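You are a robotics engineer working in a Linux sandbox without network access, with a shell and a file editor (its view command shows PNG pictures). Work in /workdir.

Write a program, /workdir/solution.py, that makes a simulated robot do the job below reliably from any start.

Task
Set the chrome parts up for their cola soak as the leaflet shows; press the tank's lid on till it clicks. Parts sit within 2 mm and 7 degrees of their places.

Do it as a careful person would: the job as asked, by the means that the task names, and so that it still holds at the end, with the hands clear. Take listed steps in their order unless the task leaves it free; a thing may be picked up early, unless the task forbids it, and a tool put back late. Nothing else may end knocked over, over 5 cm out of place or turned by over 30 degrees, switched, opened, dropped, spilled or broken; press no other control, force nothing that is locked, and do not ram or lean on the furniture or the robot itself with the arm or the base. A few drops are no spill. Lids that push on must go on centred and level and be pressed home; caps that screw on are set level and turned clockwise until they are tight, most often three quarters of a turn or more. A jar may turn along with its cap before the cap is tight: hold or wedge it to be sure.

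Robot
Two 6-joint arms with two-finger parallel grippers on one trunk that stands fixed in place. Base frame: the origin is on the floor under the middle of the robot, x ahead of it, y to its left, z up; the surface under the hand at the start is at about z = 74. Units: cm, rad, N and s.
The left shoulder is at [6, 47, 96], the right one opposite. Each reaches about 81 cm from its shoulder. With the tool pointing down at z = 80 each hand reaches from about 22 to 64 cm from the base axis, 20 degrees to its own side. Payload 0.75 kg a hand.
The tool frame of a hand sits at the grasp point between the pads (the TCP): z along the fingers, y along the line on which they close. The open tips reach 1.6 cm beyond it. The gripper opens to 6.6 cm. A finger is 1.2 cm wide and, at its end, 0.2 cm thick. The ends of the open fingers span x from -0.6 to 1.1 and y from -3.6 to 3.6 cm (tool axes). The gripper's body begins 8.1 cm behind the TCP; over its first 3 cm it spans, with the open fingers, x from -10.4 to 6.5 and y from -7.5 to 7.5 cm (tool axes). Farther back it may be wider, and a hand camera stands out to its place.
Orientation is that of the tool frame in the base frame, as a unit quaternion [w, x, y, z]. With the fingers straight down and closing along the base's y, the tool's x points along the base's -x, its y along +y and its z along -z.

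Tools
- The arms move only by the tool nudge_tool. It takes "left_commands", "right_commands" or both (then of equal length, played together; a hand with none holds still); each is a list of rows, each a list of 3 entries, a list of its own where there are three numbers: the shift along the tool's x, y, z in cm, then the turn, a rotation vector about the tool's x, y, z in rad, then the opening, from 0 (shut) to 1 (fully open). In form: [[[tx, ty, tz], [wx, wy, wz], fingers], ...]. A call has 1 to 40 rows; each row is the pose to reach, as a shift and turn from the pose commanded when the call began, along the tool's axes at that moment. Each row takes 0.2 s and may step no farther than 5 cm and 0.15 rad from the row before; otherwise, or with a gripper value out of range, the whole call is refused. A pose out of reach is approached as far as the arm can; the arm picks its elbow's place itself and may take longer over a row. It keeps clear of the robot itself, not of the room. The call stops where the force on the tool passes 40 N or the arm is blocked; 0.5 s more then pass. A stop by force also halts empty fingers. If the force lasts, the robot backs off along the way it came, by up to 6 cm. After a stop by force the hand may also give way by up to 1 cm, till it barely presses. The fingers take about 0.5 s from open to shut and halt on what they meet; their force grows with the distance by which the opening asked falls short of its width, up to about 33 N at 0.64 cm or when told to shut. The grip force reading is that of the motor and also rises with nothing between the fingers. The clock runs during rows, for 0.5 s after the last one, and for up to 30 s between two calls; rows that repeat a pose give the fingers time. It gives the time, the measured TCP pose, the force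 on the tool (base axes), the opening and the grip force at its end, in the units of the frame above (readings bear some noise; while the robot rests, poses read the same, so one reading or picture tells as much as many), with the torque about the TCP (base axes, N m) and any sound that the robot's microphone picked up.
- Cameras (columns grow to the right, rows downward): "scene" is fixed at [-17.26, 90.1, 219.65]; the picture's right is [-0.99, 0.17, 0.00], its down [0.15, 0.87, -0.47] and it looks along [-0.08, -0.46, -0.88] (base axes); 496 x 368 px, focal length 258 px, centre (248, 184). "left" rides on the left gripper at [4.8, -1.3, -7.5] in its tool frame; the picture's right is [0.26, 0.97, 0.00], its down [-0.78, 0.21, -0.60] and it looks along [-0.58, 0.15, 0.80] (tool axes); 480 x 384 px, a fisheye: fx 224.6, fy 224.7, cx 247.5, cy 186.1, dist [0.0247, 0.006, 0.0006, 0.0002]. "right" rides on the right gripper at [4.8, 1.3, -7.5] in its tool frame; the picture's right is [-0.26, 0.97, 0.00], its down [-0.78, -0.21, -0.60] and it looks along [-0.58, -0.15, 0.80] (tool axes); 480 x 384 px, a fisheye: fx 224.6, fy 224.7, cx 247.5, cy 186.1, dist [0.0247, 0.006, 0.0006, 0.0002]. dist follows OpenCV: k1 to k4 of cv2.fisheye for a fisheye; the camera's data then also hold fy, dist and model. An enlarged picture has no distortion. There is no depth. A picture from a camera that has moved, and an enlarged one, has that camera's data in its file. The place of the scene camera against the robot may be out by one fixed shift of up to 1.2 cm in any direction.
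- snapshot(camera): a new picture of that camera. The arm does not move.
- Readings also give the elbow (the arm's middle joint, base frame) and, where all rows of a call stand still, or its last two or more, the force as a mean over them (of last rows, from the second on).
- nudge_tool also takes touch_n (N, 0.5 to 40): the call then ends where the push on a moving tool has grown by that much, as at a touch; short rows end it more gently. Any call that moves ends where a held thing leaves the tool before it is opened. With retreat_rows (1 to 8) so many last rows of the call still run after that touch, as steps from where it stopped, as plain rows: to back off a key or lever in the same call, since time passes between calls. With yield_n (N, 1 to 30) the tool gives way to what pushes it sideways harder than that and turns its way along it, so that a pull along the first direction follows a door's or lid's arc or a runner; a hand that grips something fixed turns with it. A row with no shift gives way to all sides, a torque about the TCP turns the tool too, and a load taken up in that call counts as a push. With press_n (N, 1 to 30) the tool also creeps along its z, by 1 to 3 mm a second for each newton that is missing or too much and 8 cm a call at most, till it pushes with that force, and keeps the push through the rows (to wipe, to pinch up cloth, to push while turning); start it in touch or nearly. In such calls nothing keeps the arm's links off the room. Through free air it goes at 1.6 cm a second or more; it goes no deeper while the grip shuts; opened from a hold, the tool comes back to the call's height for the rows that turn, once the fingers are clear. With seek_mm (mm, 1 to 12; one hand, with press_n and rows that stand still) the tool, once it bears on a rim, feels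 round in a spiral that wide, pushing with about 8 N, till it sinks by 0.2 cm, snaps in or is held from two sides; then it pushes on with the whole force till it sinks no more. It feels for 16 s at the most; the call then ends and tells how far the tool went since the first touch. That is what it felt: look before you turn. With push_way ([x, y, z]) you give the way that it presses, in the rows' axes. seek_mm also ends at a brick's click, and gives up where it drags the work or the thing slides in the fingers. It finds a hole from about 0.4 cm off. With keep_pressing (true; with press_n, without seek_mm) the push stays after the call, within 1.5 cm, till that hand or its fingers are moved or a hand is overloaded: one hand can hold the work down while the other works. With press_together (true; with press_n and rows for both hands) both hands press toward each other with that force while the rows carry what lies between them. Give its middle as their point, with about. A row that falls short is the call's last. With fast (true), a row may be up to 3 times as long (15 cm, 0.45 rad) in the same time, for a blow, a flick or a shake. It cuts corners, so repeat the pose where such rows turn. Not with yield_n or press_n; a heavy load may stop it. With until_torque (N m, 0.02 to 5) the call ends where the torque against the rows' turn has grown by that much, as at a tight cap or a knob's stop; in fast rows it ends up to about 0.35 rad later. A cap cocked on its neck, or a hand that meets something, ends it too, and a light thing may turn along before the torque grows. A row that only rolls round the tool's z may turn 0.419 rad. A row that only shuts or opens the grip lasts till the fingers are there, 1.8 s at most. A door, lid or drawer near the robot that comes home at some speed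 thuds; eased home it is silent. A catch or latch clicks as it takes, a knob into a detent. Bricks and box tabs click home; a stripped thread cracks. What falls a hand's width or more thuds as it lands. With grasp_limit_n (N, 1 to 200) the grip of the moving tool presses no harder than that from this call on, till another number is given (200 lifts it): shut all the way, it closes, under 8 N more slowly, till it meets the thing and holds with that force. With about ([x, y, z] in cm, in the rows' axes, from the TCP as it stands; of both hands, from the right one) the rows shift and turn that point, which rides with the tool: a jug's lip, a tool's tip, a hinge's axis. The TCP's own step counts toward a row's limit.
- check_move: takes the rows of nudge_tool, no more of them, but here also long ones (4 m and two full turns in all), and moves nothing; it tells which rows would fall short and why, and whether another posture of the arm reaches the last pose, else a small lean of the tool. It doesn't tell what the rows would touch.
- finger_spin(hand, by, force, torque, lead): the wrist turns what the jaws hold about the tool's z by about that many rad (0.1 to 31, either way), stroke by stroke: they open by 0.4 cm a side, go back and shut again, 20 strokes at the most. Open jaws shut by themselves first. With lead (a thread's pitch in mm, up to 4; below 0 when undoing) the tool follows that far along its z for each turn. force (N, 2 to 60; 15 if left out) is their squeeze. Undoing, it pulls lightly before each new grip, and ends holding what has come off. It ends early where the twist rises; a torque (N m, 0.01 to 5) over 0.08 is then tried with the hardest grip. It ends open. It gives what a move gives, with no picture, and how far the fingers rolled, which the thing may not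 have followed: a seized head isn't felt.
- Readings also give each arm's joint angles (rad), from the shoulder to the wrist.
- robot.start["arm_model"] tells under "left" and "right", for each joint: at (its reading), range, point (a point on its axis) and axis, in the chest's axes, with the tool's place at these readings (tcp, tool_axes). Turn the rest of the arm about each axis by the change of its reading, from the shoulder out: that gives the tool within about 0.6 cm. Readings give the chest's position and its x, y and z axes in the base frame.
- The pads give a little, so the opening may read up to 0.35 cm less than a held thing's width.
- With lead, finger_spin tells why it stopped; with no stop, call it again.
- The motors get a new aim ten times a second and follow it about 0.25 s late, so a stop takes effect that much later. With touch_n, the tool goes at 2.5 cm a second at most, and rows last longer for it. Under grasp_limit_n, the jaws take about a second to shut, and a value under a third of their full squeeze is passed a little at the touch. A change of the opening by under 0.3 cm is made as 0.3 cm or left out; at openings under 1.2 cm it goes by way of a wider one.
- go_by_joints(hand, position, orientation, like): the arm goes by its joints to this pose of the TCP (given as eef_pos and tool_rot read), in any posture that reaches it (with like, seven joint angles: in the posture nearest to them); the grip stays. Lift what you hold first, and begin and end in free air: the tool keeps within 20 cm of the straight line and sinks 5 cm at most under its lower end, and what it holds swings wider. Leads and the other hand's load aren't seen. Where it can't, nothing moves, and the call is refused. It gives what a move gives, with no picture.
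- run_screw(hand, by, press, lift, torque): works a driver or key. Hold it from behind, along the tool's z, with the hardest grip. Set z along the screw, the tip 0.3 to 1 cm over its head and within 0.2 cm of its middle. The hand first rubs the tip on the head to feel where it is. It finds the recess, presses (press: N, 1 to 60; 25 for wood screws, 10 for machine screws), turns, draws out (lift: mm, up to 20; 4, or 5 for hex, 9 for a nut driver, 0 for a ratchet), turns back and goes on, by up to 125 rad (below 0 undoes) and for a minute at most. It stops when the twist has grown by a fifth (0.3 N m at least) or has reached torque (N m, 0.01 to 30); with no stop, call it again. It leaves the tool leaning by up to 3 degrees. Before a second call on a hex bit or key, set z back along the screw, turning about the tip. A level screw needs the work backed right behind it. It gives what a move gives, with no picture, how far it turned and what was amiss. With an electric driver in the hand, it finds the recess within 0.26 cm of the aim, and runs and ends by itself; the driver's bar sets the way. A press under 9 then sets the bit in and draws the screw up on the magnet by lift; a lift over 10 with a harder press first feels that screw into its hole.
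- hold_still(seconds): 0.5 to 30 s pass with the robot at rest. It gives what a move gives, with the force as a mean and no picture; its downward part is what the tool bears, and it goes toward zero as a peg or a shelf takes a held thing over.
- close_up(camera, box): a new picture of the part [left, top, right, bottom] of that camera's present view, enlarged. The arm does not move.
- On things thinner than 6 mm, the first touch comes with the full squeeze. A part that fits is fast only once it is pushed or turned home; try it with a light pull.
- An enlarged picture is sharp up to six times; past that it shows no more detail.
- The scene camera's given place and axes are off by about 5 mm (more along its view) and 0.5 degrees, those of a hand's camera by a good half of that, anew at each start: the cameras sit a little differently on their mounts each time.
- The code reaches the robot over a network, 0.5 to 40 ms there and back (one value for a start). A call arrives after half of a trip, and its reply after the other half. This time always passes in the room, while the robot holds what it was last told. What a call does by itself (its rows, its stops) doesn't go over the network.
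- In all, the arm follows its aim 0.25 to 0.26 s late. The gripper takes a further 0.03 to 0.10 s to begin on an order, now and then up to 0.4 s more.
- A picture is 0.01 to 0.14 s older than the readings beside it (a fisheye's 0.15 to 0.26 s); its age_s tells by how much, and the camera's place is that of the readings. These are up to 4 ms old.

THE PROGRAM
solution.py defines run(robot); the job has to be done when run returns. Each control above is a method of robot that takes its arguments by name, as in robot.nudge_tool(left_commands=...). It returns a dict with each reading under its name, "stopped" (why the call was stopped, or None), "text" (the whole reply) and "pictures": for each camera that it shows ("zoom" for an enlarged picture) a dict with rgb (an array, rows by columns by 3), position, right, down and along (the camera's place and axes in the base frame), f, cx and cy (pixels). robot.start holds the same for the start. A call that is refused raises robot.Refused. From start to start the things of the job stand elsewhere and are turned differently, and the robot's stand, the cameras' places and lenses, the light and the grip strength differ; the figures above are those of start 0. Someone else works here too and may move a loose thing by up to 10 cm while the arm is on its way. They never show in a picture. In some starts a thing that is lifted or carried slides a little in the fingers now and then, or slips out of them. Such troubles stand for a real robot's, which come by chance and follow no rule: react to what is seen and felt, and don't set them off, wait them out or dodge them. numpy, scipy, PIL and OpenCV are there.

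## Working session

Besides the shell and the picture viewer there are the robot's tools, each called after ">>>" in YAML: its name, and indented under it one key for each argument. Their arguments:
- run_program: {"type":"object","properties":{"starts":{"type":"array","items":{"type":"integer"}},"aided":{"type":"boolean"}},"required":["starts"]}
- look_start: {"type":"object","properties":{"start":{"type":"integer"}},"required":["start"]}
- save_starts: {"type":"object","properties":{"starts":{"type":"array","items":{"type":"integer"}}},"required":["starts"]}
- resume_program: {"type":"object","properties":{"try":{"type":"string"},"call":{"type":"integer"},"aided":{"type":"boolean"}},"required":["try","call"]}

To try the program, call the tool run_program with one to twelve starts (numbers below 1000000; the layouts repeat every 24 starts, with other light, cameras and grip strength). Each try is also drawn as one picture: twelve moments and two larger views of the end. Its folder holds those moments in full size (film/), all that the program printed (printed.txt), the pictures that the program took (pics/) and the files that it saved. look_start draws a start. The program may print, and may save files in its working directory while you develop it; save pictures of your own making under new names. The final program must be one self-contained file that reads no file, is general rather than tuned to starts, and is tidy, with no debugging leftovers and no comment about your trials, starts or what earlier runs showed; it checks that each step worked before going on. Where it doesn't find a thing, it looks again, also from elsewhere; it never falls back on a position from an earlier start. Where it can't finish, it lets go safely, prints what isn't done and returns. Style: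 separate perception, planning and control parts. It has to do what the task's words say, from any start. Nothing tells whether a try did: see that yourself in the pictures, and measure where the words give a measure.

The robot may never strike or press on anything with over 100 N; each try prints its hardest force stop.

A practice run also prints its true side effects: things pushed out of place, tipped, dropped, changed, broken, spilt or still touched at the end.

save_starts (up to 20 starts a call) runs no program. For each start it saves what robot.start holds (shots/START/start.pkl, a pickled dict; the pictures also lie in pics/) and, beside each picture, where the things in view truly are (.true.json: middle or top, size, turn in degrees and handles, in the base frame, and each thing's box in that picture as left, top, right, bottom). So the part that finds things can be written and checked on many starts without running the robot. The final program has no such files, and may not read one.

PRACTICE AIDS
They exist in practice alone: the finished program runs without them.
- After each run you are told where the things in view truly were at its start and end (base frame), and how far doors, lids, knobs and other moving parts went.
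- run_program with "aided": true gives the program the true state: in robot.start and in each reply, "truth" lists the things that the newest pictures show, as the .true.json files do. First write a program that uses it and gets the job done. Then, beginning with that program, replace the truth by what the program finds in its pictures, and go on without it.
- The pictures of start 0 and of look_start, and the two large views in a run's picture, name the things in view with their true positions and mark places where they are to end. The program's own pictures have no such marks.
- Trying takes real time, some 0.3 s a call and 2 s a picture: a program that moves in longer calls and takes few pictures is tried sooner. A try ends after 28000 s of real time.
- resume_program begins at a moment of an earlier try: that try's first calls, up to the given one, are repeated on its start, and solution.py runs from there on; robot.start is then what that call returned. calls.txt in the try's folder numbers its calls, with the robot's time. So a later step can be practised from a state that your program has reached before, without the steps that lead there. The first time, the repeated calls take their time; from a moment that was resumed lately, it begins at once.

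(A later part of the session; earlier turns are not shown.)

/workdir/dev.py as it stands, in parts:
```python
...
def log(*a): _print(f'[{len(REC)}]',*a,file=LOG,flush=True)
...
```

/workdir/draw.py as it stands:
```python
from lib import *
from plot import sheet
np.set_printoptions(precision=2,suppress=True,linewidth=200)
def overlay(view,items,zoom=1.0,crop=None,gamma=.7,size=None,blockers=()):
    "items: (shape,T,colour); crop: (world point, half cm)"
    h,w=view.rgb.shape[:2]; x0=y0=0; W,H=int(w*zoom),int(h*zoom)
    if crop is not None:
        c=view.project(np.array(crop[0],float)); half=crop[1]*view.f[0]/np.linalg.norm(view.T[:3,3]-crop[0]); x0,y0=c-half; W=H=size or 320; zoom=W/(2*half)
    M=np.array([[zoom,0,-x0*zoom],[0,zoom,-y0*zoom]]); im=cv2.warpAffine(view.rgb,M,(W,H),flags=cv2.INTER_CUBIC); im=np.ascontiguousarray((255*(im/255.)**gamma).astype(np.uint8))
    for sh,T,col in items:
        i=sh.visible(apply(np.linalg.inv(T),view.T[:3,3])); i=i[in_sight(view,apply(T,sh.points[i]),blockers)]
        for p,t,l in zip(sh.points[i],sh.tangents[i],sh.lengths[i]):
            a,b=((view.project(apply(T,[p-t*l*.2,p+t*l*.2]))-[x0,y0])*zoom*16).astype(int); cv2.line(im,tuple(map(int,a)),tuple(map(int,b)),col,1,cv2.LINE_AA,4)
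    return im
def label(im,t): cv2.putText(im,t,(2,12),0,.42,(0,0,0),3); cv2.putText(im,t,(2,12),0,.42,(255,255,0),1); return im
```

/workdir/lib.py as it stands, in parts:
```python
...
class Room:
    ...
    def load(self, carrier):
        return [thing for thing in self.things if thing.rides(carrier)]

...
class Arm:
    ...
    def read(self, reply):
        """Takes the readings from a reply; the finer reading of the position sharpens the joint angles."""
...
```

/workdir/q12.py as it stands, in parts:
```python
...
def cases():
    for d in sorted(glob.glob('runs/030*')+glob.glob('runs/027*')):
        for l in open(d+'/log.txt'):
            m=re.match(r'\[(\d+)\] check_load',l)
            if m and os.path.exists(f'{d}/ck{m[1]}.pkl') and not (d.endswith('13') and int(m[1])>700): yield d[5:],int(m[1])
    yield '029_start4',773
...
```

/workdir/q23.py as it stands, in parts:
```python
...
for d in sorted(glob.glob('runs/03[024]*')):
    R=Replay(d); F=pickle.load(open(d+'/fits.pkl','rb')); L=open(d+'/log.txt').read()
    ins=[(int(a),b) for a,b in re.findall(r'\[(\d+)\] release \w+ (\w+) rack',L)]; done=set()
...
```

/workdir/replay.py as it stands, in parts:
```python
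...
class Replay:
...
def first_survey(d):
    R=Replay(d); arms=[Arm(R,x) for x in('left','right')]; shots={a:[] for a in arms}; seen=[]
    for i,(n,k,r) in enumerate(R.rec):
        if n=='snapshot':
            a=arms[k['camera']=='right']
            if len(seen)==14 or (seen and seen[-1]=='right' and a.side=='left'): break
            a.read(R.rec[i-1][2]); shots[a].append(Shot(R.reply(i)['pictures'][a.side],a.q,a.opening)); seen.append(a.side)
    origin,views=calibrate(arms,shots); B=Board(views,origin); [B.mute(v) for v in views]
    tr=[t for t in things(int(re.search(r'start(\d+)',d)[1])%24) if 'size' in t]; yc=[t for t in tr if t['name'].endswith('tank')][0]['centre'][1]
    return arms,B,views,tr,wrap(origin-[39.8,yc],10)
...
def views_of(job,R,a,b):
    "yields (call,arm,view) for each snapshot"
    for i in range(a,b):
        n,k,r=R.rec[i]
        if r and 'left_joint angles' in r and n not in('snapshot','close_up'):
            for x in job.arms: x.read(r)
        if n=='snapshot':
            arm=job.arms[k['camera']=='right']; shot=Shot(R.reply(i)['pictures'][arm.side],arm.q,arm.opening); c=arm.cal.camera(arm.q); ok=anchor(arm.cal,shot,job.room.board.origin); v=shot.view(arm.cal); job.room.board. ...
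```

```bash
cd /workdir && cat src/25_kinds.py; ls runs | head -30 | tr '\n' ' '; ls runs/001*/pics runs/002*/pics | tr '\n' ' '
```

```text
# ======================================================================================
# The kinds of things: how they look, how they may lie and where they may be gripped
# ======================================================================================

PINCH = np.array([0.3, 0, 1.2])  # the spot between the fingertips, in the tool frame
X, Y = np.eye(3)[:2]
TILTS = (-45, -36, -28, -20, -13, -6, 0, 6, 13, 20, 28, 36, 45)
ALL_ROUND = TILTS + tuple(range(55, 310, 14))


class Grip:
    """The tool's pose in a thing's frame, the thing's width there, and the opening with which the fingers come."""

    def __init__(self, T, width, cost=0.0):
        self.T, self.width, self.cost = T, width, cost
        self.gap = min(FULL_OPENING, width + 1.6)
        self.tipping = np.eye(4)

    def leaning(self, angle):
        """A form of this grip for cramped places: barely open and leaning, so that the thing tips as the fingers shut."""
        pinch = apply(self.T, PINCH)
        tipping = pose(pinch, rot_x(angle * DEG)) @ pose(-pinch)
        grip = Grip(tipping @ self.T, self.width, 3)
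        grip.gap, grip.tipping = self.width + 0.8, tipping
        return grip

    def clears(self, body):
        return all(gap_between(shape, T, body, np.eye(4)) > (0.8 if shape is WRIST else 0.02)
                   for shape, T in hand_parts(self.T, self.gap))


def pinches(point, closing, approach, width, tilts=TILTS, cost=0.0, ways=(1, -1)):
    """The grips at a point with the hand either way round, and tilted about the line on which it closes."""
    frames = [np.stack([way * np.cross(closing, approach), way * closing, approach], 1) @ rot_y(tilt * DEG)
              for way in ways for tilt in tilts]
    return [Grip(pose(point - R @ PINCH, R), width, cost) for R in frames]


class Kind:
    """A kind of thing. It looks the same after a turn by period about its z; rests are the ways it may lie.

    shape is what a close picture shows, coarse what a far one does, and body the room that it takes.
    It is put into its place by one of the seating grips; the rough ones only serve to move it or set it upright."""

    def __init__(self, name, shape, colour, period, seating=(), rests=(), body=None, rough=()):
        self.name, self.shape, self.colour, self.period = name, shape, colour, period
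        self.body = body or shape
        self.coarse = shape if colour == 'glass' else self.body
        self.seating = [grip for grip in seating if grip.clears(self.body)]
        self.grips = self.seating + [grip for grip in rough if grip.clears(self.body)]
        self.rests = [np.eye(3)] + list(rests)
        self.turns = np.array([pose(rotation=rot_z(a)) for a in np.arange(0, 6.28, period or 15 * DEG)])

    def rest_at(self, T):
        return min(self.rests + [UPSIDE_DOWN] * (not self.period), key=lambda rest: abs(rest[2, 2] - T[2, 2]))


ON_SIDE, UPSIDE_DOWN = rot_x(90 * DEG), rot_x(180 * DEG)

tank_kind = Kind('tank', TANK, 'glass', np.pi, body=TANK_WALLS,
                 rough=[grip for x in (-5, 0, 5) for grip in pinches((x, -6.02, 4.8), Y, -UP, 0.33, cost=abs(x) / 20)]
                 + [grip for x in (-8.02, 8.02) for y in (-3, 0) for grip in pinches((x, y, 4.8), X, -UP, 0.33, cost=0.4)])
rack_kind = Kind('rack', RACK, 'yellow', 2 * np.pi,
                 pinches((0, 0, 3.3), Y, -UP, 1.0) + pinches((0, 0, 3.3), X, -UP, 2.4, cost=2))
lid_kind = Kind('lid', LID, 'blue', np.pi,
                [grip for a in np.arange(0, 180, 15) for grip in pinches((0, 0, 1.95), rot_z(a * DEG) @ Y, -UP, 3.0)])
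stand_kind = Kind('funnel stand', STAND, 'wood', 0)
funnel_kind = Kind('funnel', FUNNEL, 'red', 0, pinches((0, 0, 4.45), Y, -UP, 5.4, ALL_ROUND),
                   [rot_y(63 * DEG), UPSIDE_DOWN])
rim_kind = Kind('rim', RIM, 'grey', 0, pinches((0, 0, 1.05), Y, -UP, 3.6, ALL_ROUND), [rot_y(90 * DEG)])
grille_kind = Kind('grille', GRILLE, 'grey', np.pi, pinches((0, 0, 2.3), Y, -UP, 1.2), [ON_SIDE], GRILLE_BLOCK,
                   rough=[grip for x in (-2.8, 2.8) for grip in pinches((x, 0.1, 1.5), UP, -Y, 3.0)]
                   + [grip.leaning(angle) for grip in pinches((0, 0, 2.3), Y, -UP, 1.2, (-13, 0, 13)) for angle in (7, 13)])
bumper_kind = Kind('bumper', BUMPER, 'grey', np.pi, rests=[ON_SIDE],
                   seating=pinches((0, 0, 2.42), X, -UP, 6.2, range(-15, 16, 5), ways=[1]),
                   rough=[grip for x in (-2.7, 2.7) for grip in pinches((x, 0, 1.95), Y, -UP, 1.4)]
                   + [grip for x in (-4.6, 4.6) for grip in pinches((x, 0.05, 0.95), UP, -Y, 1.9)])
SLOTTED = (grille_kind, bumper_kind)


class Seat:
    """A part's place on its host, and how deep it sinks in there.

    entries are the part's poses as it goes in, relative to its place."""

    def __init__(self, name, kind, host_kind, position, depth, entries=None):
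        self.name, self.kind, self.host_kind, self.local, self.depth = name, kind, host_kind, pose(position), depth
        self.entries = kind.turns if entries is None else entries
        self.host_in_tank = raised(np.eye(4), {rack_kind: TANK_FLOOR, lid_kind: LID_SEAT}.get(host_kind, 0))

    def poses(self, host):
        return host @ self.local @ self.entries


# The grille goes in leaning about its inner edge, which keeps the fingers off the tank's wall.
# The bumper goes in one way round, so that the hand's camera is over the tank and not behind its wall.
GRILLE_LEAN = pose((0, -0.6, 0), rot_x(5 * DEG)) @ pose((0, 0.6, 0))
SEATS = [Seat('the rack into the tank', rack_kind, tank_kind, (0, 0, TANK_FLOOR), 0.1),
         Seat('a rim onto the left peg', rim_kind, rack_kind, (*PEGS[0], PLATE_TOP), PEG_TOP - PLATE_TOP),
         Seat('a rim onto the right peg', rim_kind, rack_kind, (*PEGS[1], PLATE_TOP), PEG_TOP - PLATE_TOP),
         Seat('the grille into the short slot', grille_kind, rack_kind, (*GRILLE_SLOT, PLATE_TOP), SLOT_DEPTH,
              GRILLE_LEAN @ grille_kind.turns),
         Seat('the bumper into the long slot', bumper_kind, rack_kind, (*BUMPER_SLOT, PLATE_TOP), SLOT_DEPTH,
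              bumper_kind.turns[:1]),
         Seat('the lid onto the tank', lid_kind, tank_kind, (0, 0, LID_SEAT), TANK_TOP - LID_SEAT),
         Seat("the funnel into the lid's neck", funnel_kind, lid_kind, (0, 0, NECK_TOP - SPOUT), SPOUT)]
STAND_SEAT = Seat('the funnel into its stand', funnel_kind, stand_kind, (0, 0, 2.0 - SPOUT), SPOUT)


class Thing:
    """A thing in the room. It stands by itself, or rides with its carrier: another thing or a hand."""

    def __init__(self, kind, T):
        self.kind, self.carrier, self.local = kind, None, T
        self.seat = self.width = self.gripped = None
        self.detours = self.seatings = 0

    @property
    def T(self):
        return self.local if self.carrier is None else self.carrier.T @ self.local

    @T.setter
    def T(self, T):
        self.local = T if self.carrier is None else inv(self.carrier.T) @ T

    def ride(self, carrier):
        T = self.T
        self.carrier = carrier
        self.T = T

    @property
    def loose(self):
        return self.seat not in SEATS

    def rides(self, carrier):
        return self.carrier is carrier or (isinstance(self.carrier, Thing) and self.carrier.rides(carrier))

    @property
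    def middle(self):
        return apply(self.T, self.kind.body.middle)

    def nearest_seat(self):
        """Of the seats for its kind on its carrier the nearest, and the pose there that is most like its own."""
        options = [(seat, seat.local @ turn) for seat in SEATS if seat.kind is self.kind for turn in self.kind.turns]
        return min(options, key=lambda option: np.linalg.norm(difference(option[1], self.local)))

    def height_over(self, T):
        """How far the thing's highest corner is over where it would be at T."""
        corners = self.kind.body.corners
        return (apply(self.T, corners) - apply(T, corners))[:, 2].max()
002_start0 003_start0 004_start0 005_start0 007_start0 008_start0 008_start9 009_start0 010_start4 011_start4 012_start4 013_start4 014_start4 014_start7 015_start5 015_start9 016_start0 017_start0 018_start0 019_start0 020_start0 021_start0 022_start0 023_start0 024_start0 025_start1 025_start5 025_start9 026_start12 026_start2 runs/002_start0/pics: 000_left.json 000_left.png 000_right.json 000_right.png 000_scene.json 000_scene.png 001_zoom.json 001_zoom.png 002_zoom.json 002_zoom.png 003_zoom.json 003_zoom.png 004_zoom.json 004_zoom.png 005_left.json 005_left.png ls: cannot access 'runs/001*/pics': No such file or directory
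```

View /workdir/v/grille.png

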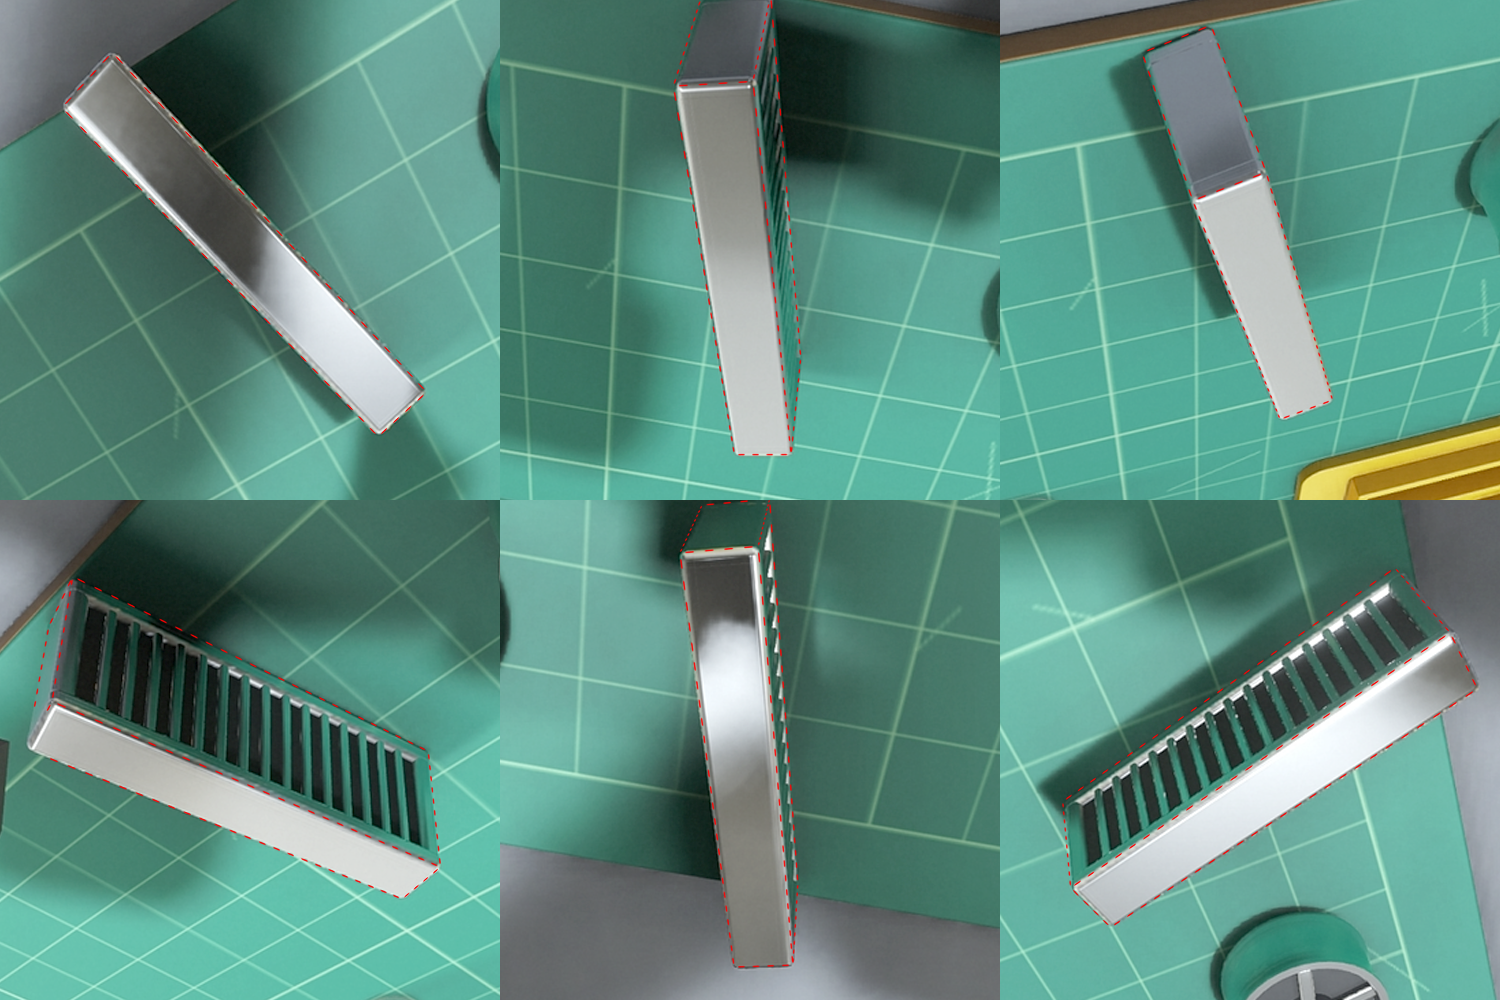

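```bash
cd /workdir && cat > q37.py <<'E'
from replay import *
import sys
# last check_load zooms of runs
ims=[]
for d in sys.argv[1:]:
    R=Replay(d); L=open(d+'/log.txt').read().split('\n')
    n=[int(l[1:l.index(']')]) for l in L if l.endswith('] check_load')][-1]
    z=[i for i in range(n,n+14) if R.rec[i][0]=='close_up'][:2]
    if not z: z=[i for i in range(n,n+14) if R.rec[i][0]=='snapshot'][:2]
    row=[]
    for i in z:
        im=cv2.imread(R.pic[i]); im=cv2.resize(im,(400,400)); cv2.putText(im,d[9:],(3,16),0,.55,(0,255,255),2); row.append(im)
    row+=[0*row[0]]*(2-len(row)); ims.append(np.hstack(row))
ims+=[0*ims[0]]*(len(ims)%2)
cv2.imwrite('v/a.jpg',np.vstack([np.hstack(ims[i:i+2]) for i in range(0,len(ims),2)]))
E
python3 q37.py runs/035_start{34,35,37,39,24,33}; python3 -c "
import cv2,numpy as np
ims=[cv2.resize(cv2.imread('runs/002_start0/pics/00%d_zoom.png'%i),(700,560)) for i in (1,2,3,4)]
cv2.imwrite('v/b.png',np.vstack([np.hstack(ims[:2]),np.hstack(ims[2:])]))"
```

```text
(no output)
```

View /workdir/v/a.jpg

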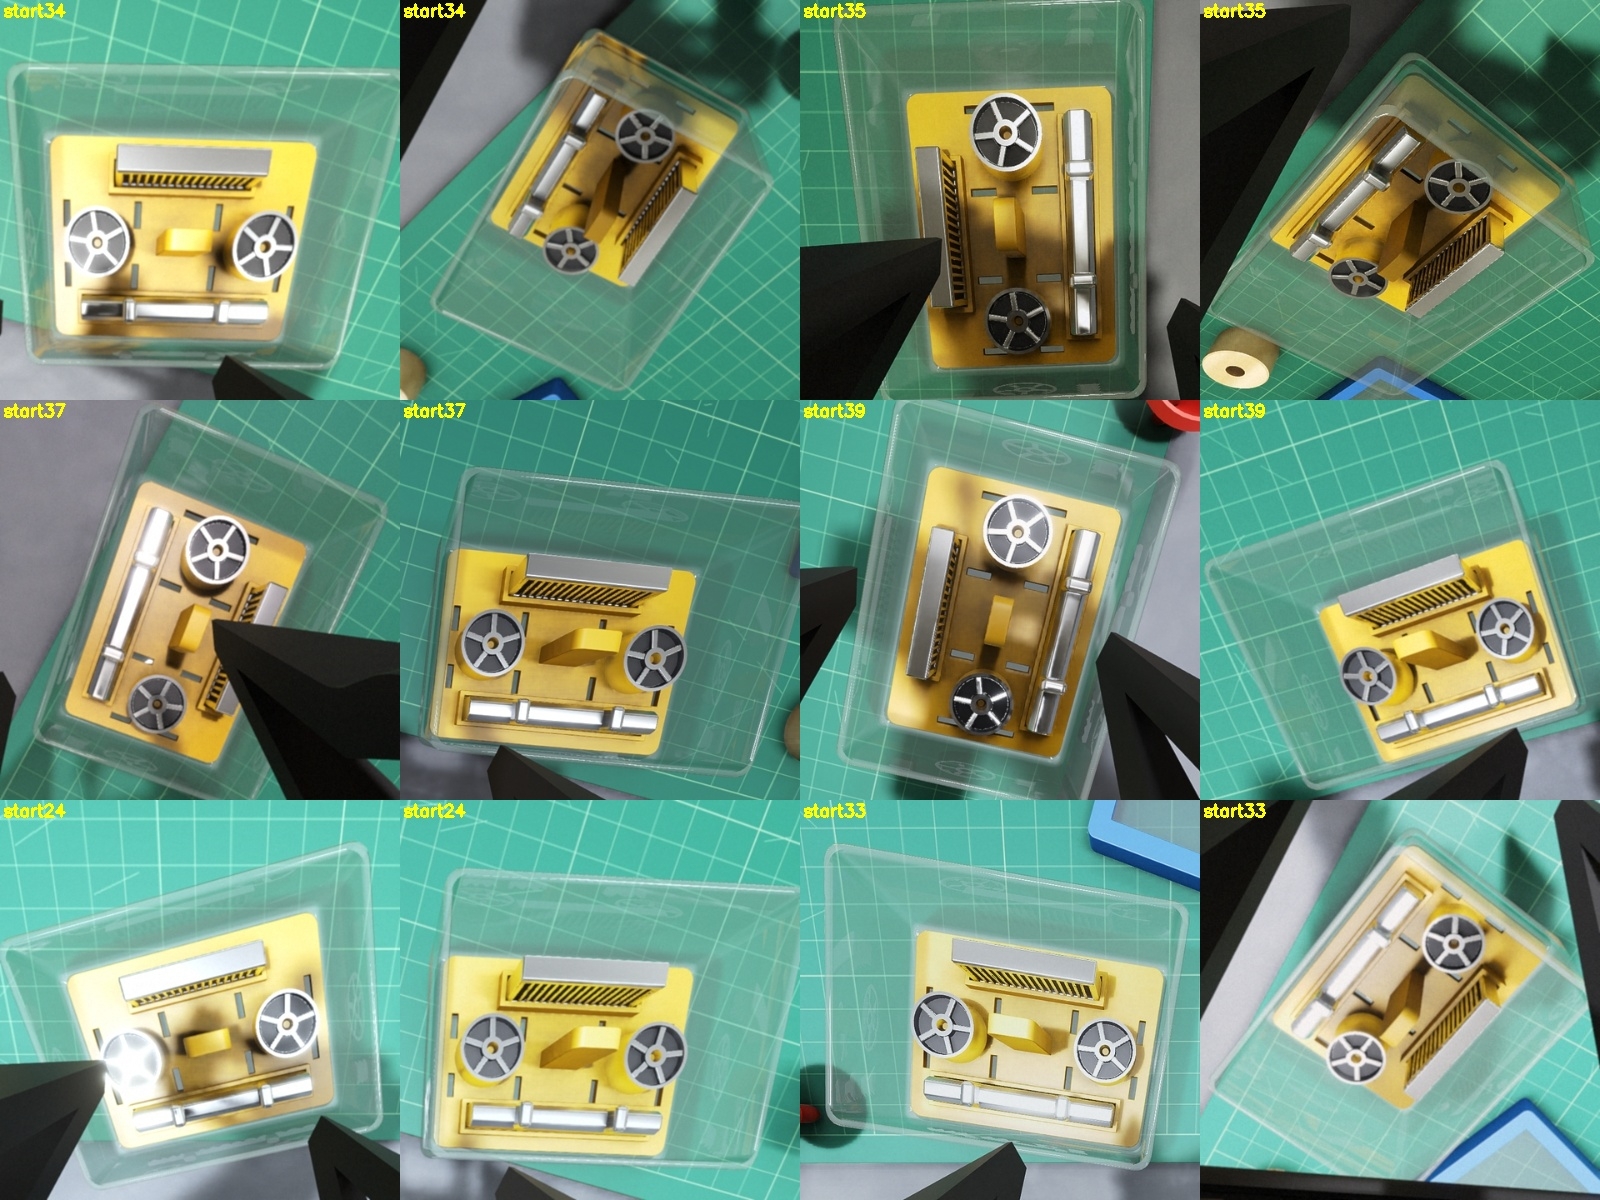

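View /workdir/v/b.png

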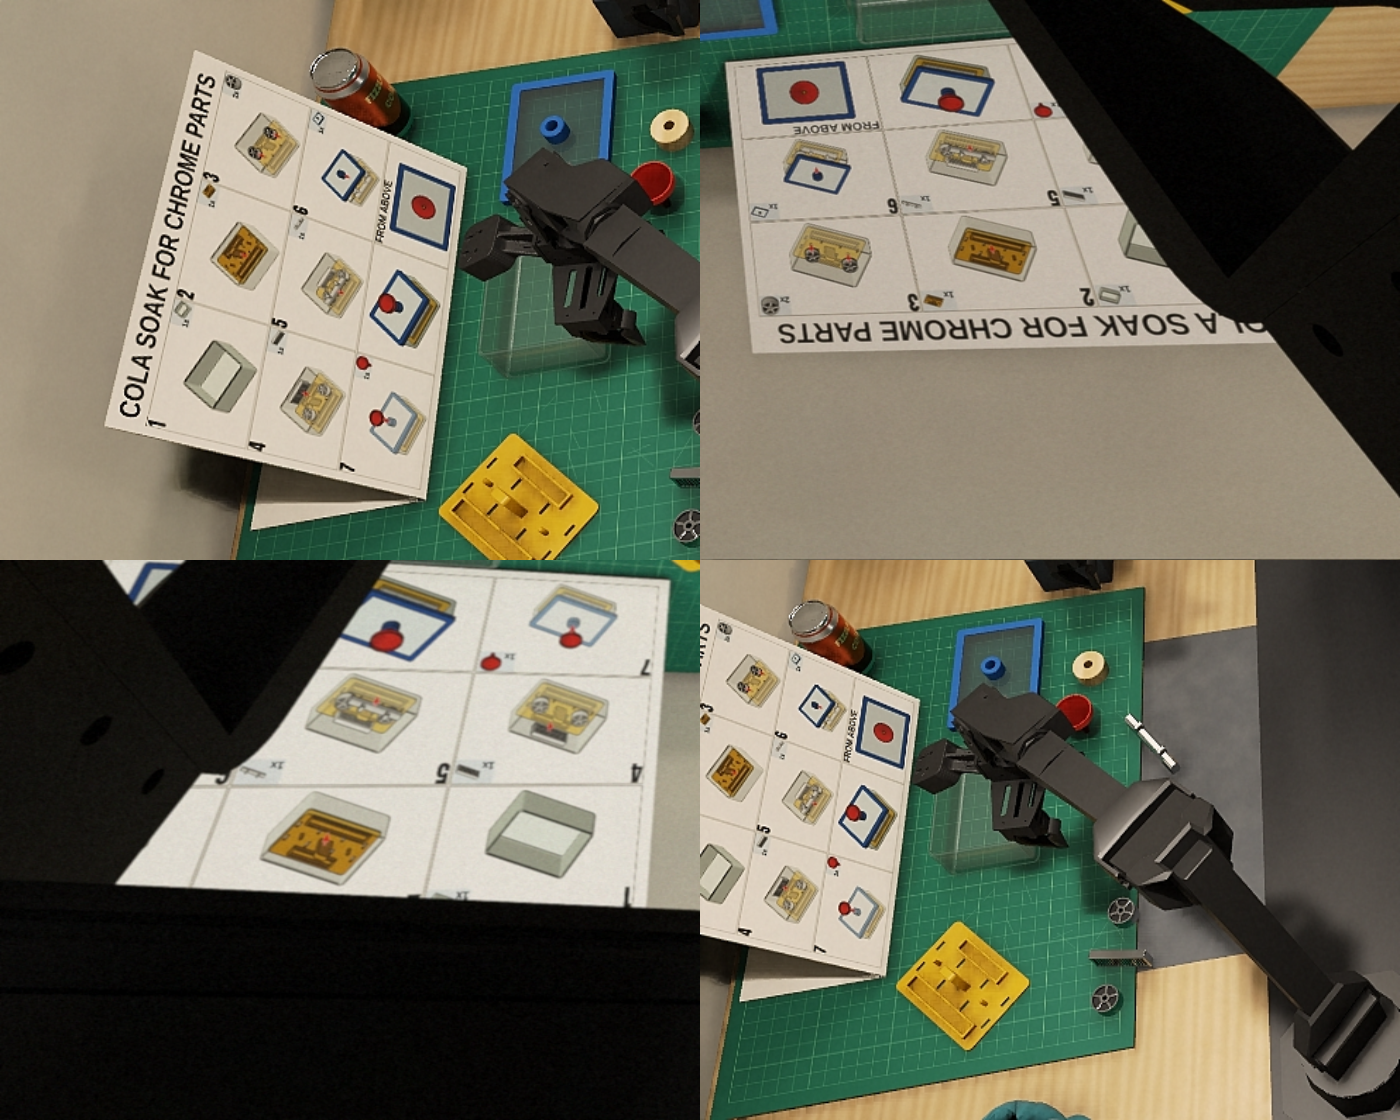

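```bash
cd /workdir && cat > q38.py <<'E'
from replay import *
for f in sorted(glob.glob('runs/*/rec.pkl')):
    D=pickle.load(open(f,'rb')); rec=D['rec']; 
    for i,(n,k,r) in enumerate(rec):
        if r and r.get('stopped') and 'left the tool' in r['stopped']:
            side='left' if 'left_commands' in k else 'right' if 'right_commands' in k else k.get('hand')
            j=i
            while j>0 and not (rec[j][0]=='nudge_tool' and rec[j][1].get(side+'_commands',[[0,0,1]])[0][2]==0 and rec[j-1][2] and rec[j-1][2].get(side+'_opening',0)>rec[j][2][side+'_opening']+0.3): j-=1
            g=rec[j][2]
            print(f[5:-8],i,r['stopped'][:30],'rows',len(k.get(side+'_commands',[])),'dt %.1f'%(r['t']-g['t']),'from',g[side+'_eef_pos'],'at',r[side+'_eef_pos'],'w',g[side+'_opening'])
E
python3 q38.py; grep -c "\] pick" runs/03[0-5]*/log.txt | awk -F: '{s+=$2} END{print s, NR}'; cat src/65_plan.py
```

```text
025_start5 143 stopped in row 6 (left hand):  rows 14 dt 0.0 from [56.35, 12.79, 86.06] at [56.35, 12.79, 86.06] w 0.0
025_start5 410 stopped in row 9 (right hand): rows 16 dt 0.0 from [42.58, -5.12, 85.99] at [42.58, -5.12, 85.99] w 0.0
026_start12 733 stopped in row 16 (left hand): rows 40 dt 0.0 from [42.47, 11.78, 85.7] at [42.47, 11.78, 85.7] w 0.0
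026_start4 200 stopped in row 16 (left hand): rows 40 dt 0.0 from [35.15, -0.85, 78.4] at [35.15, -0.85, 78.4] w 0.0
026_start6 1118 stopped in row 2 (right hand): rows 2 dt 0.0 from [45.65, -10.31, 79.86] at [45.65, -10.31, 79.86] w 0.0
032_start18 179 stopped in row 13 (left hand): rows 40 dt 0.0 from [58.05, 21.47, 83.28] at [58.05, 21.47, 83.28] w 0.0
035_start38 82 stopped in row 18 (right hand) rows 40 dt 0.0 from [40.57, -6.14, 82.92] at [40.57, -6.14, 82.92] w 0.0
395 32


# ======================================================================================
# Planning: grips and moves
# ======================================================================================

HOVER = 5.0
DETOUR = 1.8  # what it costs to set a thing down on the way, for the other arm to take it on
RELEASE = 0.45  # how much wider than a thing the fingers open to let it go


class Access:
    """What it costs one arm to hold a thing at any of some poses, grip by grip. Room is checked on demand."""

    def __init__(self, room, arm, thing, poses, picking, grips=None, extra=0.0):
        self.room, self.arm, self.thing, self.picking = room, arm, thing, picking
        self.grips = grips or thing.kind.grips
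        self.poses = np.array(poses)
        self.tools = self.poses @ np.array([grip.T for grip in self.grips])[:, None]
        sight = unit(PINCH - arm.cal.mount[:3, 3])
        self.costs = (np.maximum(*(strain(arm.cal.joints(raised(self.tools, height))) for height in (0, HOVER + 2)))
                      + 2 * (1 + self.tools[..., 2, 2]) + 1 + self.tools[..., 2, :3] @ sight + extra)
        self.checked = np.zeros(self.costs.shape, bool)

    def refine(self, g):
        """Adds the crowding to a grip's cheapest pose; tells whether that was still to be done."""
        p = self.costs[g].argmin()
        if self.checked[g, p]:
            return False
        self.checked[g, p] = True
        grip, tool = self.grips[g], self.tools[g, p]
        gap = grip.gap if self.picking else min(grip.gap, grip.width + RELEASE)
        crowding = self.room.crowding(tool, gap, [self.thing])
        if np.isfinite(crowding):
            crowding = max(crowding, self.room.crowding(raised(tool, 2.0), gap, [self.thing]))
        self.costs[g, p] += crowding
        return True

    def options(self, count):
        """A plan for each of the cheapest grips."""
        plans = []
        while len(plans) < count and (plan := cheapest(self)):
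            plans.append(plan)
            self.costs[self.grips.index(plan.grip)] = np.inf
        return plans


class Plan:
    """One arm's grip on a thing, with the thing's pose at each end of the move.

    offer is the plan by which the other arm holds the thing out to this one, if it does."""

    def __init__(self, cost, arm, thing, grip, poses, offer=None):
        self.cost, self.arm, self.thing, self.grip, self.poses, self.offer = cost, arm, thing, grip, poses, offer


def cheapest(*accesses):
    """The plan with the one grip that suits all these accesses of an arm best, or None."""
    first = accesses[0]
    while True:
        totals = sum(access.costs.min(1) for access in accesses) + [grip.cost for grip in first.grips]
        g = totals.argmin()
        if totals[g] == np.inf:
            return None
        if not any(access.refine(g) for access in accesses):
            poses = [access.poses[access.costs[g].argmin()] for access in accesses]
            return Plan(totals[g], first.arm, first.thing, first.grips[g], poses)


def best_of(plans):
    return min((plan for plan in plans if plan), key=lambda plan: plan.cost, default=None)


def direct_plan(room, arms, thing, goals, extra=0.0, grips=None):
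    """One arm picks the thing up and sets it down at one of the goals."""
    return best_of(cheapest(Access(room, arm, thing, thing.T @ thing.kind.turns, True, grips),
                            Access(room, arm, thing, goals, False, grips, extra)) for arm in arms)


def hands_apart(holding, taking):
    """Whether one hand can come to its grip on a thing while the other one holds it."""
    first = hand_parts(holding.T, holding.width + RELEASE)
    return all(gap_between(*a, *b) > (1.5 if WRIST in (a[0], b[0]) else 0.5) for back in (0, 3, 7)
               for a in first for b in hand_parts(taking.T @ pose(-back * UP), taking.gap))


def handover_plan(room, arms, thing, goals, extra=0.0):
    """One arm holds the thing out to the other, which takes it by another grip; so it is turned upright."""
    kind, plans = thing.kind, []
    grips = [grip for grip in kind.grips if grip.gap > grip.width + 1]
    air = np.array([pose((room.board.near + x, y, 93), R) @ pose(-kind.body.middle) for x in (-2, 3) for y in (-5, 0, 5)
                    for R in Rotation.random(1200, random_state=0).as_matrix()])
    for giver, taker in (arms, arms[::-1]):
        picks = Access(room, giver, thing, thing.T @ kind.turns, True).options(20)
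        ends = [(plan, turn) for plan in Access(room, taker, thing, goals, False, grips, extra).options(20)
                for turn in kind.turns[::1 if kind.period else 6]]
        if not picks or not ends:
            continue
        takes = [Grip(turn @ plan.grip.T, plan.grip.width) for plan, turn in ends]
        holding = Access(room, giver, thing, air, False, [plan.grip for plan in picks]).costs
        taking = Access(room, taker, thing, air, False, takes).costs
        totals = np.array([(costs + taking).min(1) + plan.cost for costs, plan in zip(holding, picks)])
        totals += [plan.cost for plan, _ in ends]
        for i, j in zip(*np.unravel_index(np.argsort(totals, None), totals.shape)):
            if totals[i, j] < np.inf and hands_apart(picks[i].grip, takes[j]):
                meeting = air[(holding[i] + taking[j]).argmin()]
                picks[i].poses.append(meeting)
                plans.append(Plan(totals[i, j], taker, thing, takes[j],
                                  [meeting, ends[j][0].poses[0] @ inv(ends[j][1])], picks[i]))
                break
    return best_of(plans)


def seating_plan(room, arms, things, seat):
    """The next move of one of the things toward the seat, and whether it gets there or is a detour; or None."""
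    kind, goals = seat.kind, seat.poses(room.one(seat.host_kind).T)
    ideal = best_of(cheapest(Access(room, arm, things[0], goals, False, kind.seating)) for arm in arms)
    for planner in (direct_plan, handover_plan) if ideal else ():
        if planner is direct_plan:
            plan = best_of(direct_plan(room, arms, thing, goals, grips=kind.seating) for thing in things)
        else:
            plan = best_of(handover_plan(room, arms, thing, goals) for thing in things if kind not in SLOTTED)
        if plan and (plan.cost < ideal.cost + DETOUR + 0.8 or plan.thing.detours):
            return plan, True
        detour = best_of(planner(room, arms, thing, *parking_places(room, arms, thing, room.one(tank_kind).T))
                         for thing in things if thing.detours < 3)
        if plan or detour:
            arrives = plan and not (detour and detour.cost + DETOUR < plan.cost)
            return (plan, True) if arrives else (detour, False)
    return None, False


def seating_costs(room, arm, thing, stations):
    """By seating grip and station: about what it costs an arm to seat a thing when the tank stands there."""
    goals = np.array([seat.poses(seat.host_in_tank)[::1 if thing.kind.period else 2]
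                      for seat in SEATS if seat.kind is thing.kind])
    access = Access(room, arm, thing, (stations[:, None, None] @ goals).reshape(-1, 4, 4), False, thing.kind.seating)
    steep = access.tools[..., 2, 2] < -np.cos((23 if thing.kind.colour == 'grey' else 50) * DEG)
    return np.where(steep, access.costs, np.inf).reshape(-1, len(stations), *goals.shape[:2]).min(3).mean(2)


def station_costs(room, arms, stations):
    """For each station, about what it costs to draw the tank there and to bring the loose parts to it."""
    tank, total = room.one(tank_kind), 0
    for thing in room.things:
        if thing.kind.grips and thing.loose:
            picks = [Access(room, arm, thing, thing.T @ thing.kind.turns, True, thing.kind.seating).costs.min(1)[:, None]
                     for arm in arms]
            places = [Access(room, arm, tank, stations, False).costs if thing is tank
                      else seating_costs(room, arm, thing, stations) for arm in arms]
            direct = np.add(picks, places).min((0, 1))
            if thing is tank:
                total += (direct + 1) * (abs(stations - tank.T).max((1, 2)) > 0)
            else:
                detour = DETOUR * (1 if thing.kind.body.radius < 7 else 5)
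                total += np.minimum(direct, np.min(places, (0, 1)) + detour).clip(0, 15)
    return total


def plan_station(room, arms, stuck=()):
    """A place for the tank well within the arms' reach, and the things that are in its way there.

    The stuck things cannot be moved aside."""
    tank, footprint = room.one(tank_kind), Shape([block(8.2, 6.2, 0.8, -0.6, TANK_TOP)], spacing=1)
    stations = np.array([tank.T] + [pose((room.board.near + x, y, BOARD_Z), rot_z((yaw - 90) * DEG))
                                    for x in np.arange(6.5, 12, 1.6) for y in range(-14, 15, 2) for yaw in (-12, 0, 12)])
    stations = stations[1:] if room.board.beyond(*tank.T[:2, 3]) > -5 else stations
    others = [thing for thing in room.things if thing is not tank and not thing.rides(tank)]
    least = [min(0.8, gap_between(footprint, tank.T, thing.kind.body, thing.T)) for thing in others]
    best = (np.inf, None, [])
    for cost, station in sorted(zip(station_costs(room, arms, stations), stations), key=lambda option: option[0]):
        if cost >= best[0]:
            break
        way = [moved(tank.T, difference(station, tank.T) * s) for s in (0.25, 0.5, 0.75)]
        blocking = [thing for thing, gap in zip(others, least)
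                    if any(gap_between(footprint, T, thing.kind.body, thing.T) < gap for T in way)
                    or gap_between(footprint, station, thing.kind.body, thing.T) < (2.8 if thing.kind in SLOTTED else 1.5)]
        cost += sum(np.inf if thing in stuck or not thing.kind.grips else 0.8 if thing.kind.colour == 'grey' else 2
                    for thing in blocking)
        best = min(best, (cost, station, blocking), key=lambda option: option[0])
    if best[1] is None:
        raise Trouble('there is no room for the tank within reach')
    return best[1:]


def free_places(room, thing, rest, reserved=()):
    """Poses at which a thing can rest on level ground with room all round, and what speaks against each."""
    board, body, cell = room.board, thing.kind.body, 0.25
    corner = np.array([20, board.right - 1])
    free = np.zeros((int((board.near + 13) / cell), int((board.left - board.right + 2) / cell)), np.uint8)
    free[1:-1, 1:-1] = 1
    for shape, T in [(other.kind.body, other.T) for other in room.things if other is not thing] + list(reserved):
        cells = np.round((apply(T, shape.corners)[:, :2] - corner) / cell).astype(np.int32)
        cv2.fillConvexPoly(free, cv2.convexHull(cells[:, ::-1].copy()), 0)
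    places = np.array([pose((x, y, board.ground(x, y)), rot_z(yaw)) @ resting(body, rest)
                       for x in np.arange(27, 60, 2.0) for y in np.arange(board.right + 5, board.left - 4, 2.5)
                       for yaw in np.arange(0, 6.28, 30 * DEG)[:1 if rest[2, 2] > 0.9 and not thing.kind.period else None]])
    points = np.vstack([body.points[::4], body.face_points[::8]])
    x, y = np.moveaxis(points @ places[:, :2, :3].transpose(0, 2, 1) + places[:, None, :2, 3], 2, 0)
    space = ndimage.map_coordinates(ndimage.distance_transform_edt(free) * cell,
                                    [(x - corner[0]) / cell, (y - corner[1]) / cell], order=0).min(1)
    beyond = board.beyond(x, y)
    good = (space > 1.2) & ((beyond.min(1) > 0.8) | (beyond.max(1) < -0.4)) & (x.min(1) > 22.5)
    if not good.any():
        raise Trouble(f'there is no free place for the {thing.kind.name}')
    costs = np.linalg.norm(places[:, :3, 3] - thing.middle, axis=1) / 40 + np.maximum(4 - space, 0) / 2
    return places[good], (costs + 0.4 * (beyond.max(1) > 0))[good]


def parking_places(room, arms, thing, station, rest=np.eye(3)):
    """Poses for a thing out of the tank's way, and their costs, which include that of going on to its seat."""
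    tank = room.one(tank_kind)
    reserved = [(TANK_WALLS, moved(tank.T, difference(station, tank.T) * s)) for s in (0.5, 1)]
    places, costs = free_places(room, thing, rest, reserved)
    turns = thing.kind.turns[::1 if thing.kind.period else 3]
    places, costs = (places[:, None] @ turns).reshape(-1, 4, 4), np.repeat(costs, len(turns))
    onward = np.min([(Access(room, arm, thing, places, True, thing.kind.seating).costs
                      + seating_costs(room, arm, thing, station[None])).min(0) for arm in arms], 0)
    return places, costs + np.minimum(onward, 12)


def lookouts(arm, eye):
    """Tool poses that put the camera at the eye, looking about straight down, with their costs; the best first."""
    tools = np.array([pose(eye, UPSIDE_DOWN @ rot_z(roll) @ rot_x(-pitch)) @ inv(arm.cal.mount)
                      for roll in np.arange(0, 360, 15) * DEG for pitch in np.array([10, 20, 30]) * DEG])
    corners = np.vstack([apply(T, shape.corners) for shape, T in hand_parts(np.eye(4), FULL_OPENING)])
    points = corners @ tools[:, :3, :3].transpose(0, 2, 1) + tools[:, None, :3, 3]
    joints = arm.cal.joints(tools)
    costs = strain(joints) + 0.15 * abs(joints - arm.q).sum(1) + 0.8 * np.arccos(-(tools @ arm.cal.mount)[:, 2, 2])
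    costs[(points[..., 2].min(1) < CLUTTER_TOP + 1) | (points[..., 0].max(1) > 69)] = np.inf
    return [(costs[k], tools[k]) for k in np.argsort(costs) if costs[k] < np.inf]


def viewpoint(arms, thing, earlier=()):
    """The cost, the arm and the tool pose of the look that shows most of a thing, well apart from earlier views."""
    points, options = apply(thing.T, thing.kind.shape.points[::3]), []
    for arm, back, height, along in itertools.product(arms, (0, 4, 8, 12), (20, 23), (-7, 0, 7) if earlier else [0]):
        view, toward = View(arm.lens, None), unit((arm.kin.shoulder - thing.middle) * [1, 1, 0])
        eye = np.r_[thing.middle[:2], BOARD_Z + height] + back * toward + along * thing.T[:3, 0]
        sameness = sum(max(0, 12 - np.linalg.norm(eye - other.T[:3, 3])) for other in earlier)
        for cost, tool in lookouts(arm, eye)[:12]:
            view.T = tool @ arm.cal.mount
            view.blockers = [(shape, T, 0.3) for shape, T in hand_parts(tool, FULL_OPENING)[:2]]
            cost += np.linalg.norm((eye - thing.middle)[:2]) / 12 + height / 20 - 8 * in_sight(view, points).mean()
            options.append((cost + sameness, arm, tool))
    if not options:
        raise Trouble(f'no camera can get over the {thing.kind.name}')
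    return min(options, key=lambda option: option[0])
```

```bash
cd /workdir
cat > res.py <<'E'
# short summary of runs: troubles from the dev logs
import sys,re
for d in sys.argv[1:]:
    L=open(d+'/log.txt').read().split('\n')
    print(d[5:],'|',' ; '.join(l[:l.index(']')+1]+l[l.index(']')+1:].replace('TROUBLE Trouble','')[:70] for l in L if 'TROUBLE' in l or 'REFUSED' in l or 'force' in l),'| anchor fails',sum('anchor False' in l for l in L),'| inserts',sum('] insert' in l for l in L),'heights',sum('] height' in l for l in L),'centre',sum('centre_rack' in l for l in L))
E
python3 res.py runs/035*
```

```text
035_start24 |  | anchor fails 3 | inserts 6 heights 20 centre 0
035_start33 | [573] ('the lid does not show where it should be') | anchor fails 1 | inserts 8 heights 31 centre 2
035_start34 | [294] ('the fingers stand at 0.0 cm and do not hold the rim') | anchor fails 1 | inserts 6 heights 18 centre 0
035_start35 |  | anchor fails 3 | inserts 8 heights 28 centre 2
035_start36 | [166] ('the rack is not quite where it was') ; [274] ('the rim does not show where it should be') | anchor fails 2 | inserts 9 heights 32 centre 3
035_start37 | [168] ('the rack does not show where it should be') | anchor fails 0 | inserts 9 heights 32 centre 3
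035_start38 | [83] ('the right arm was stopped on its way: stopped in row 18 (right hand ; [292] ('the tank does not show where it should be') | anchor fails 2 | inserts 9 heights 27 centre 2
035_start39 |  | anchor fails 4 | inserts 7 heights 22 centre 1
```

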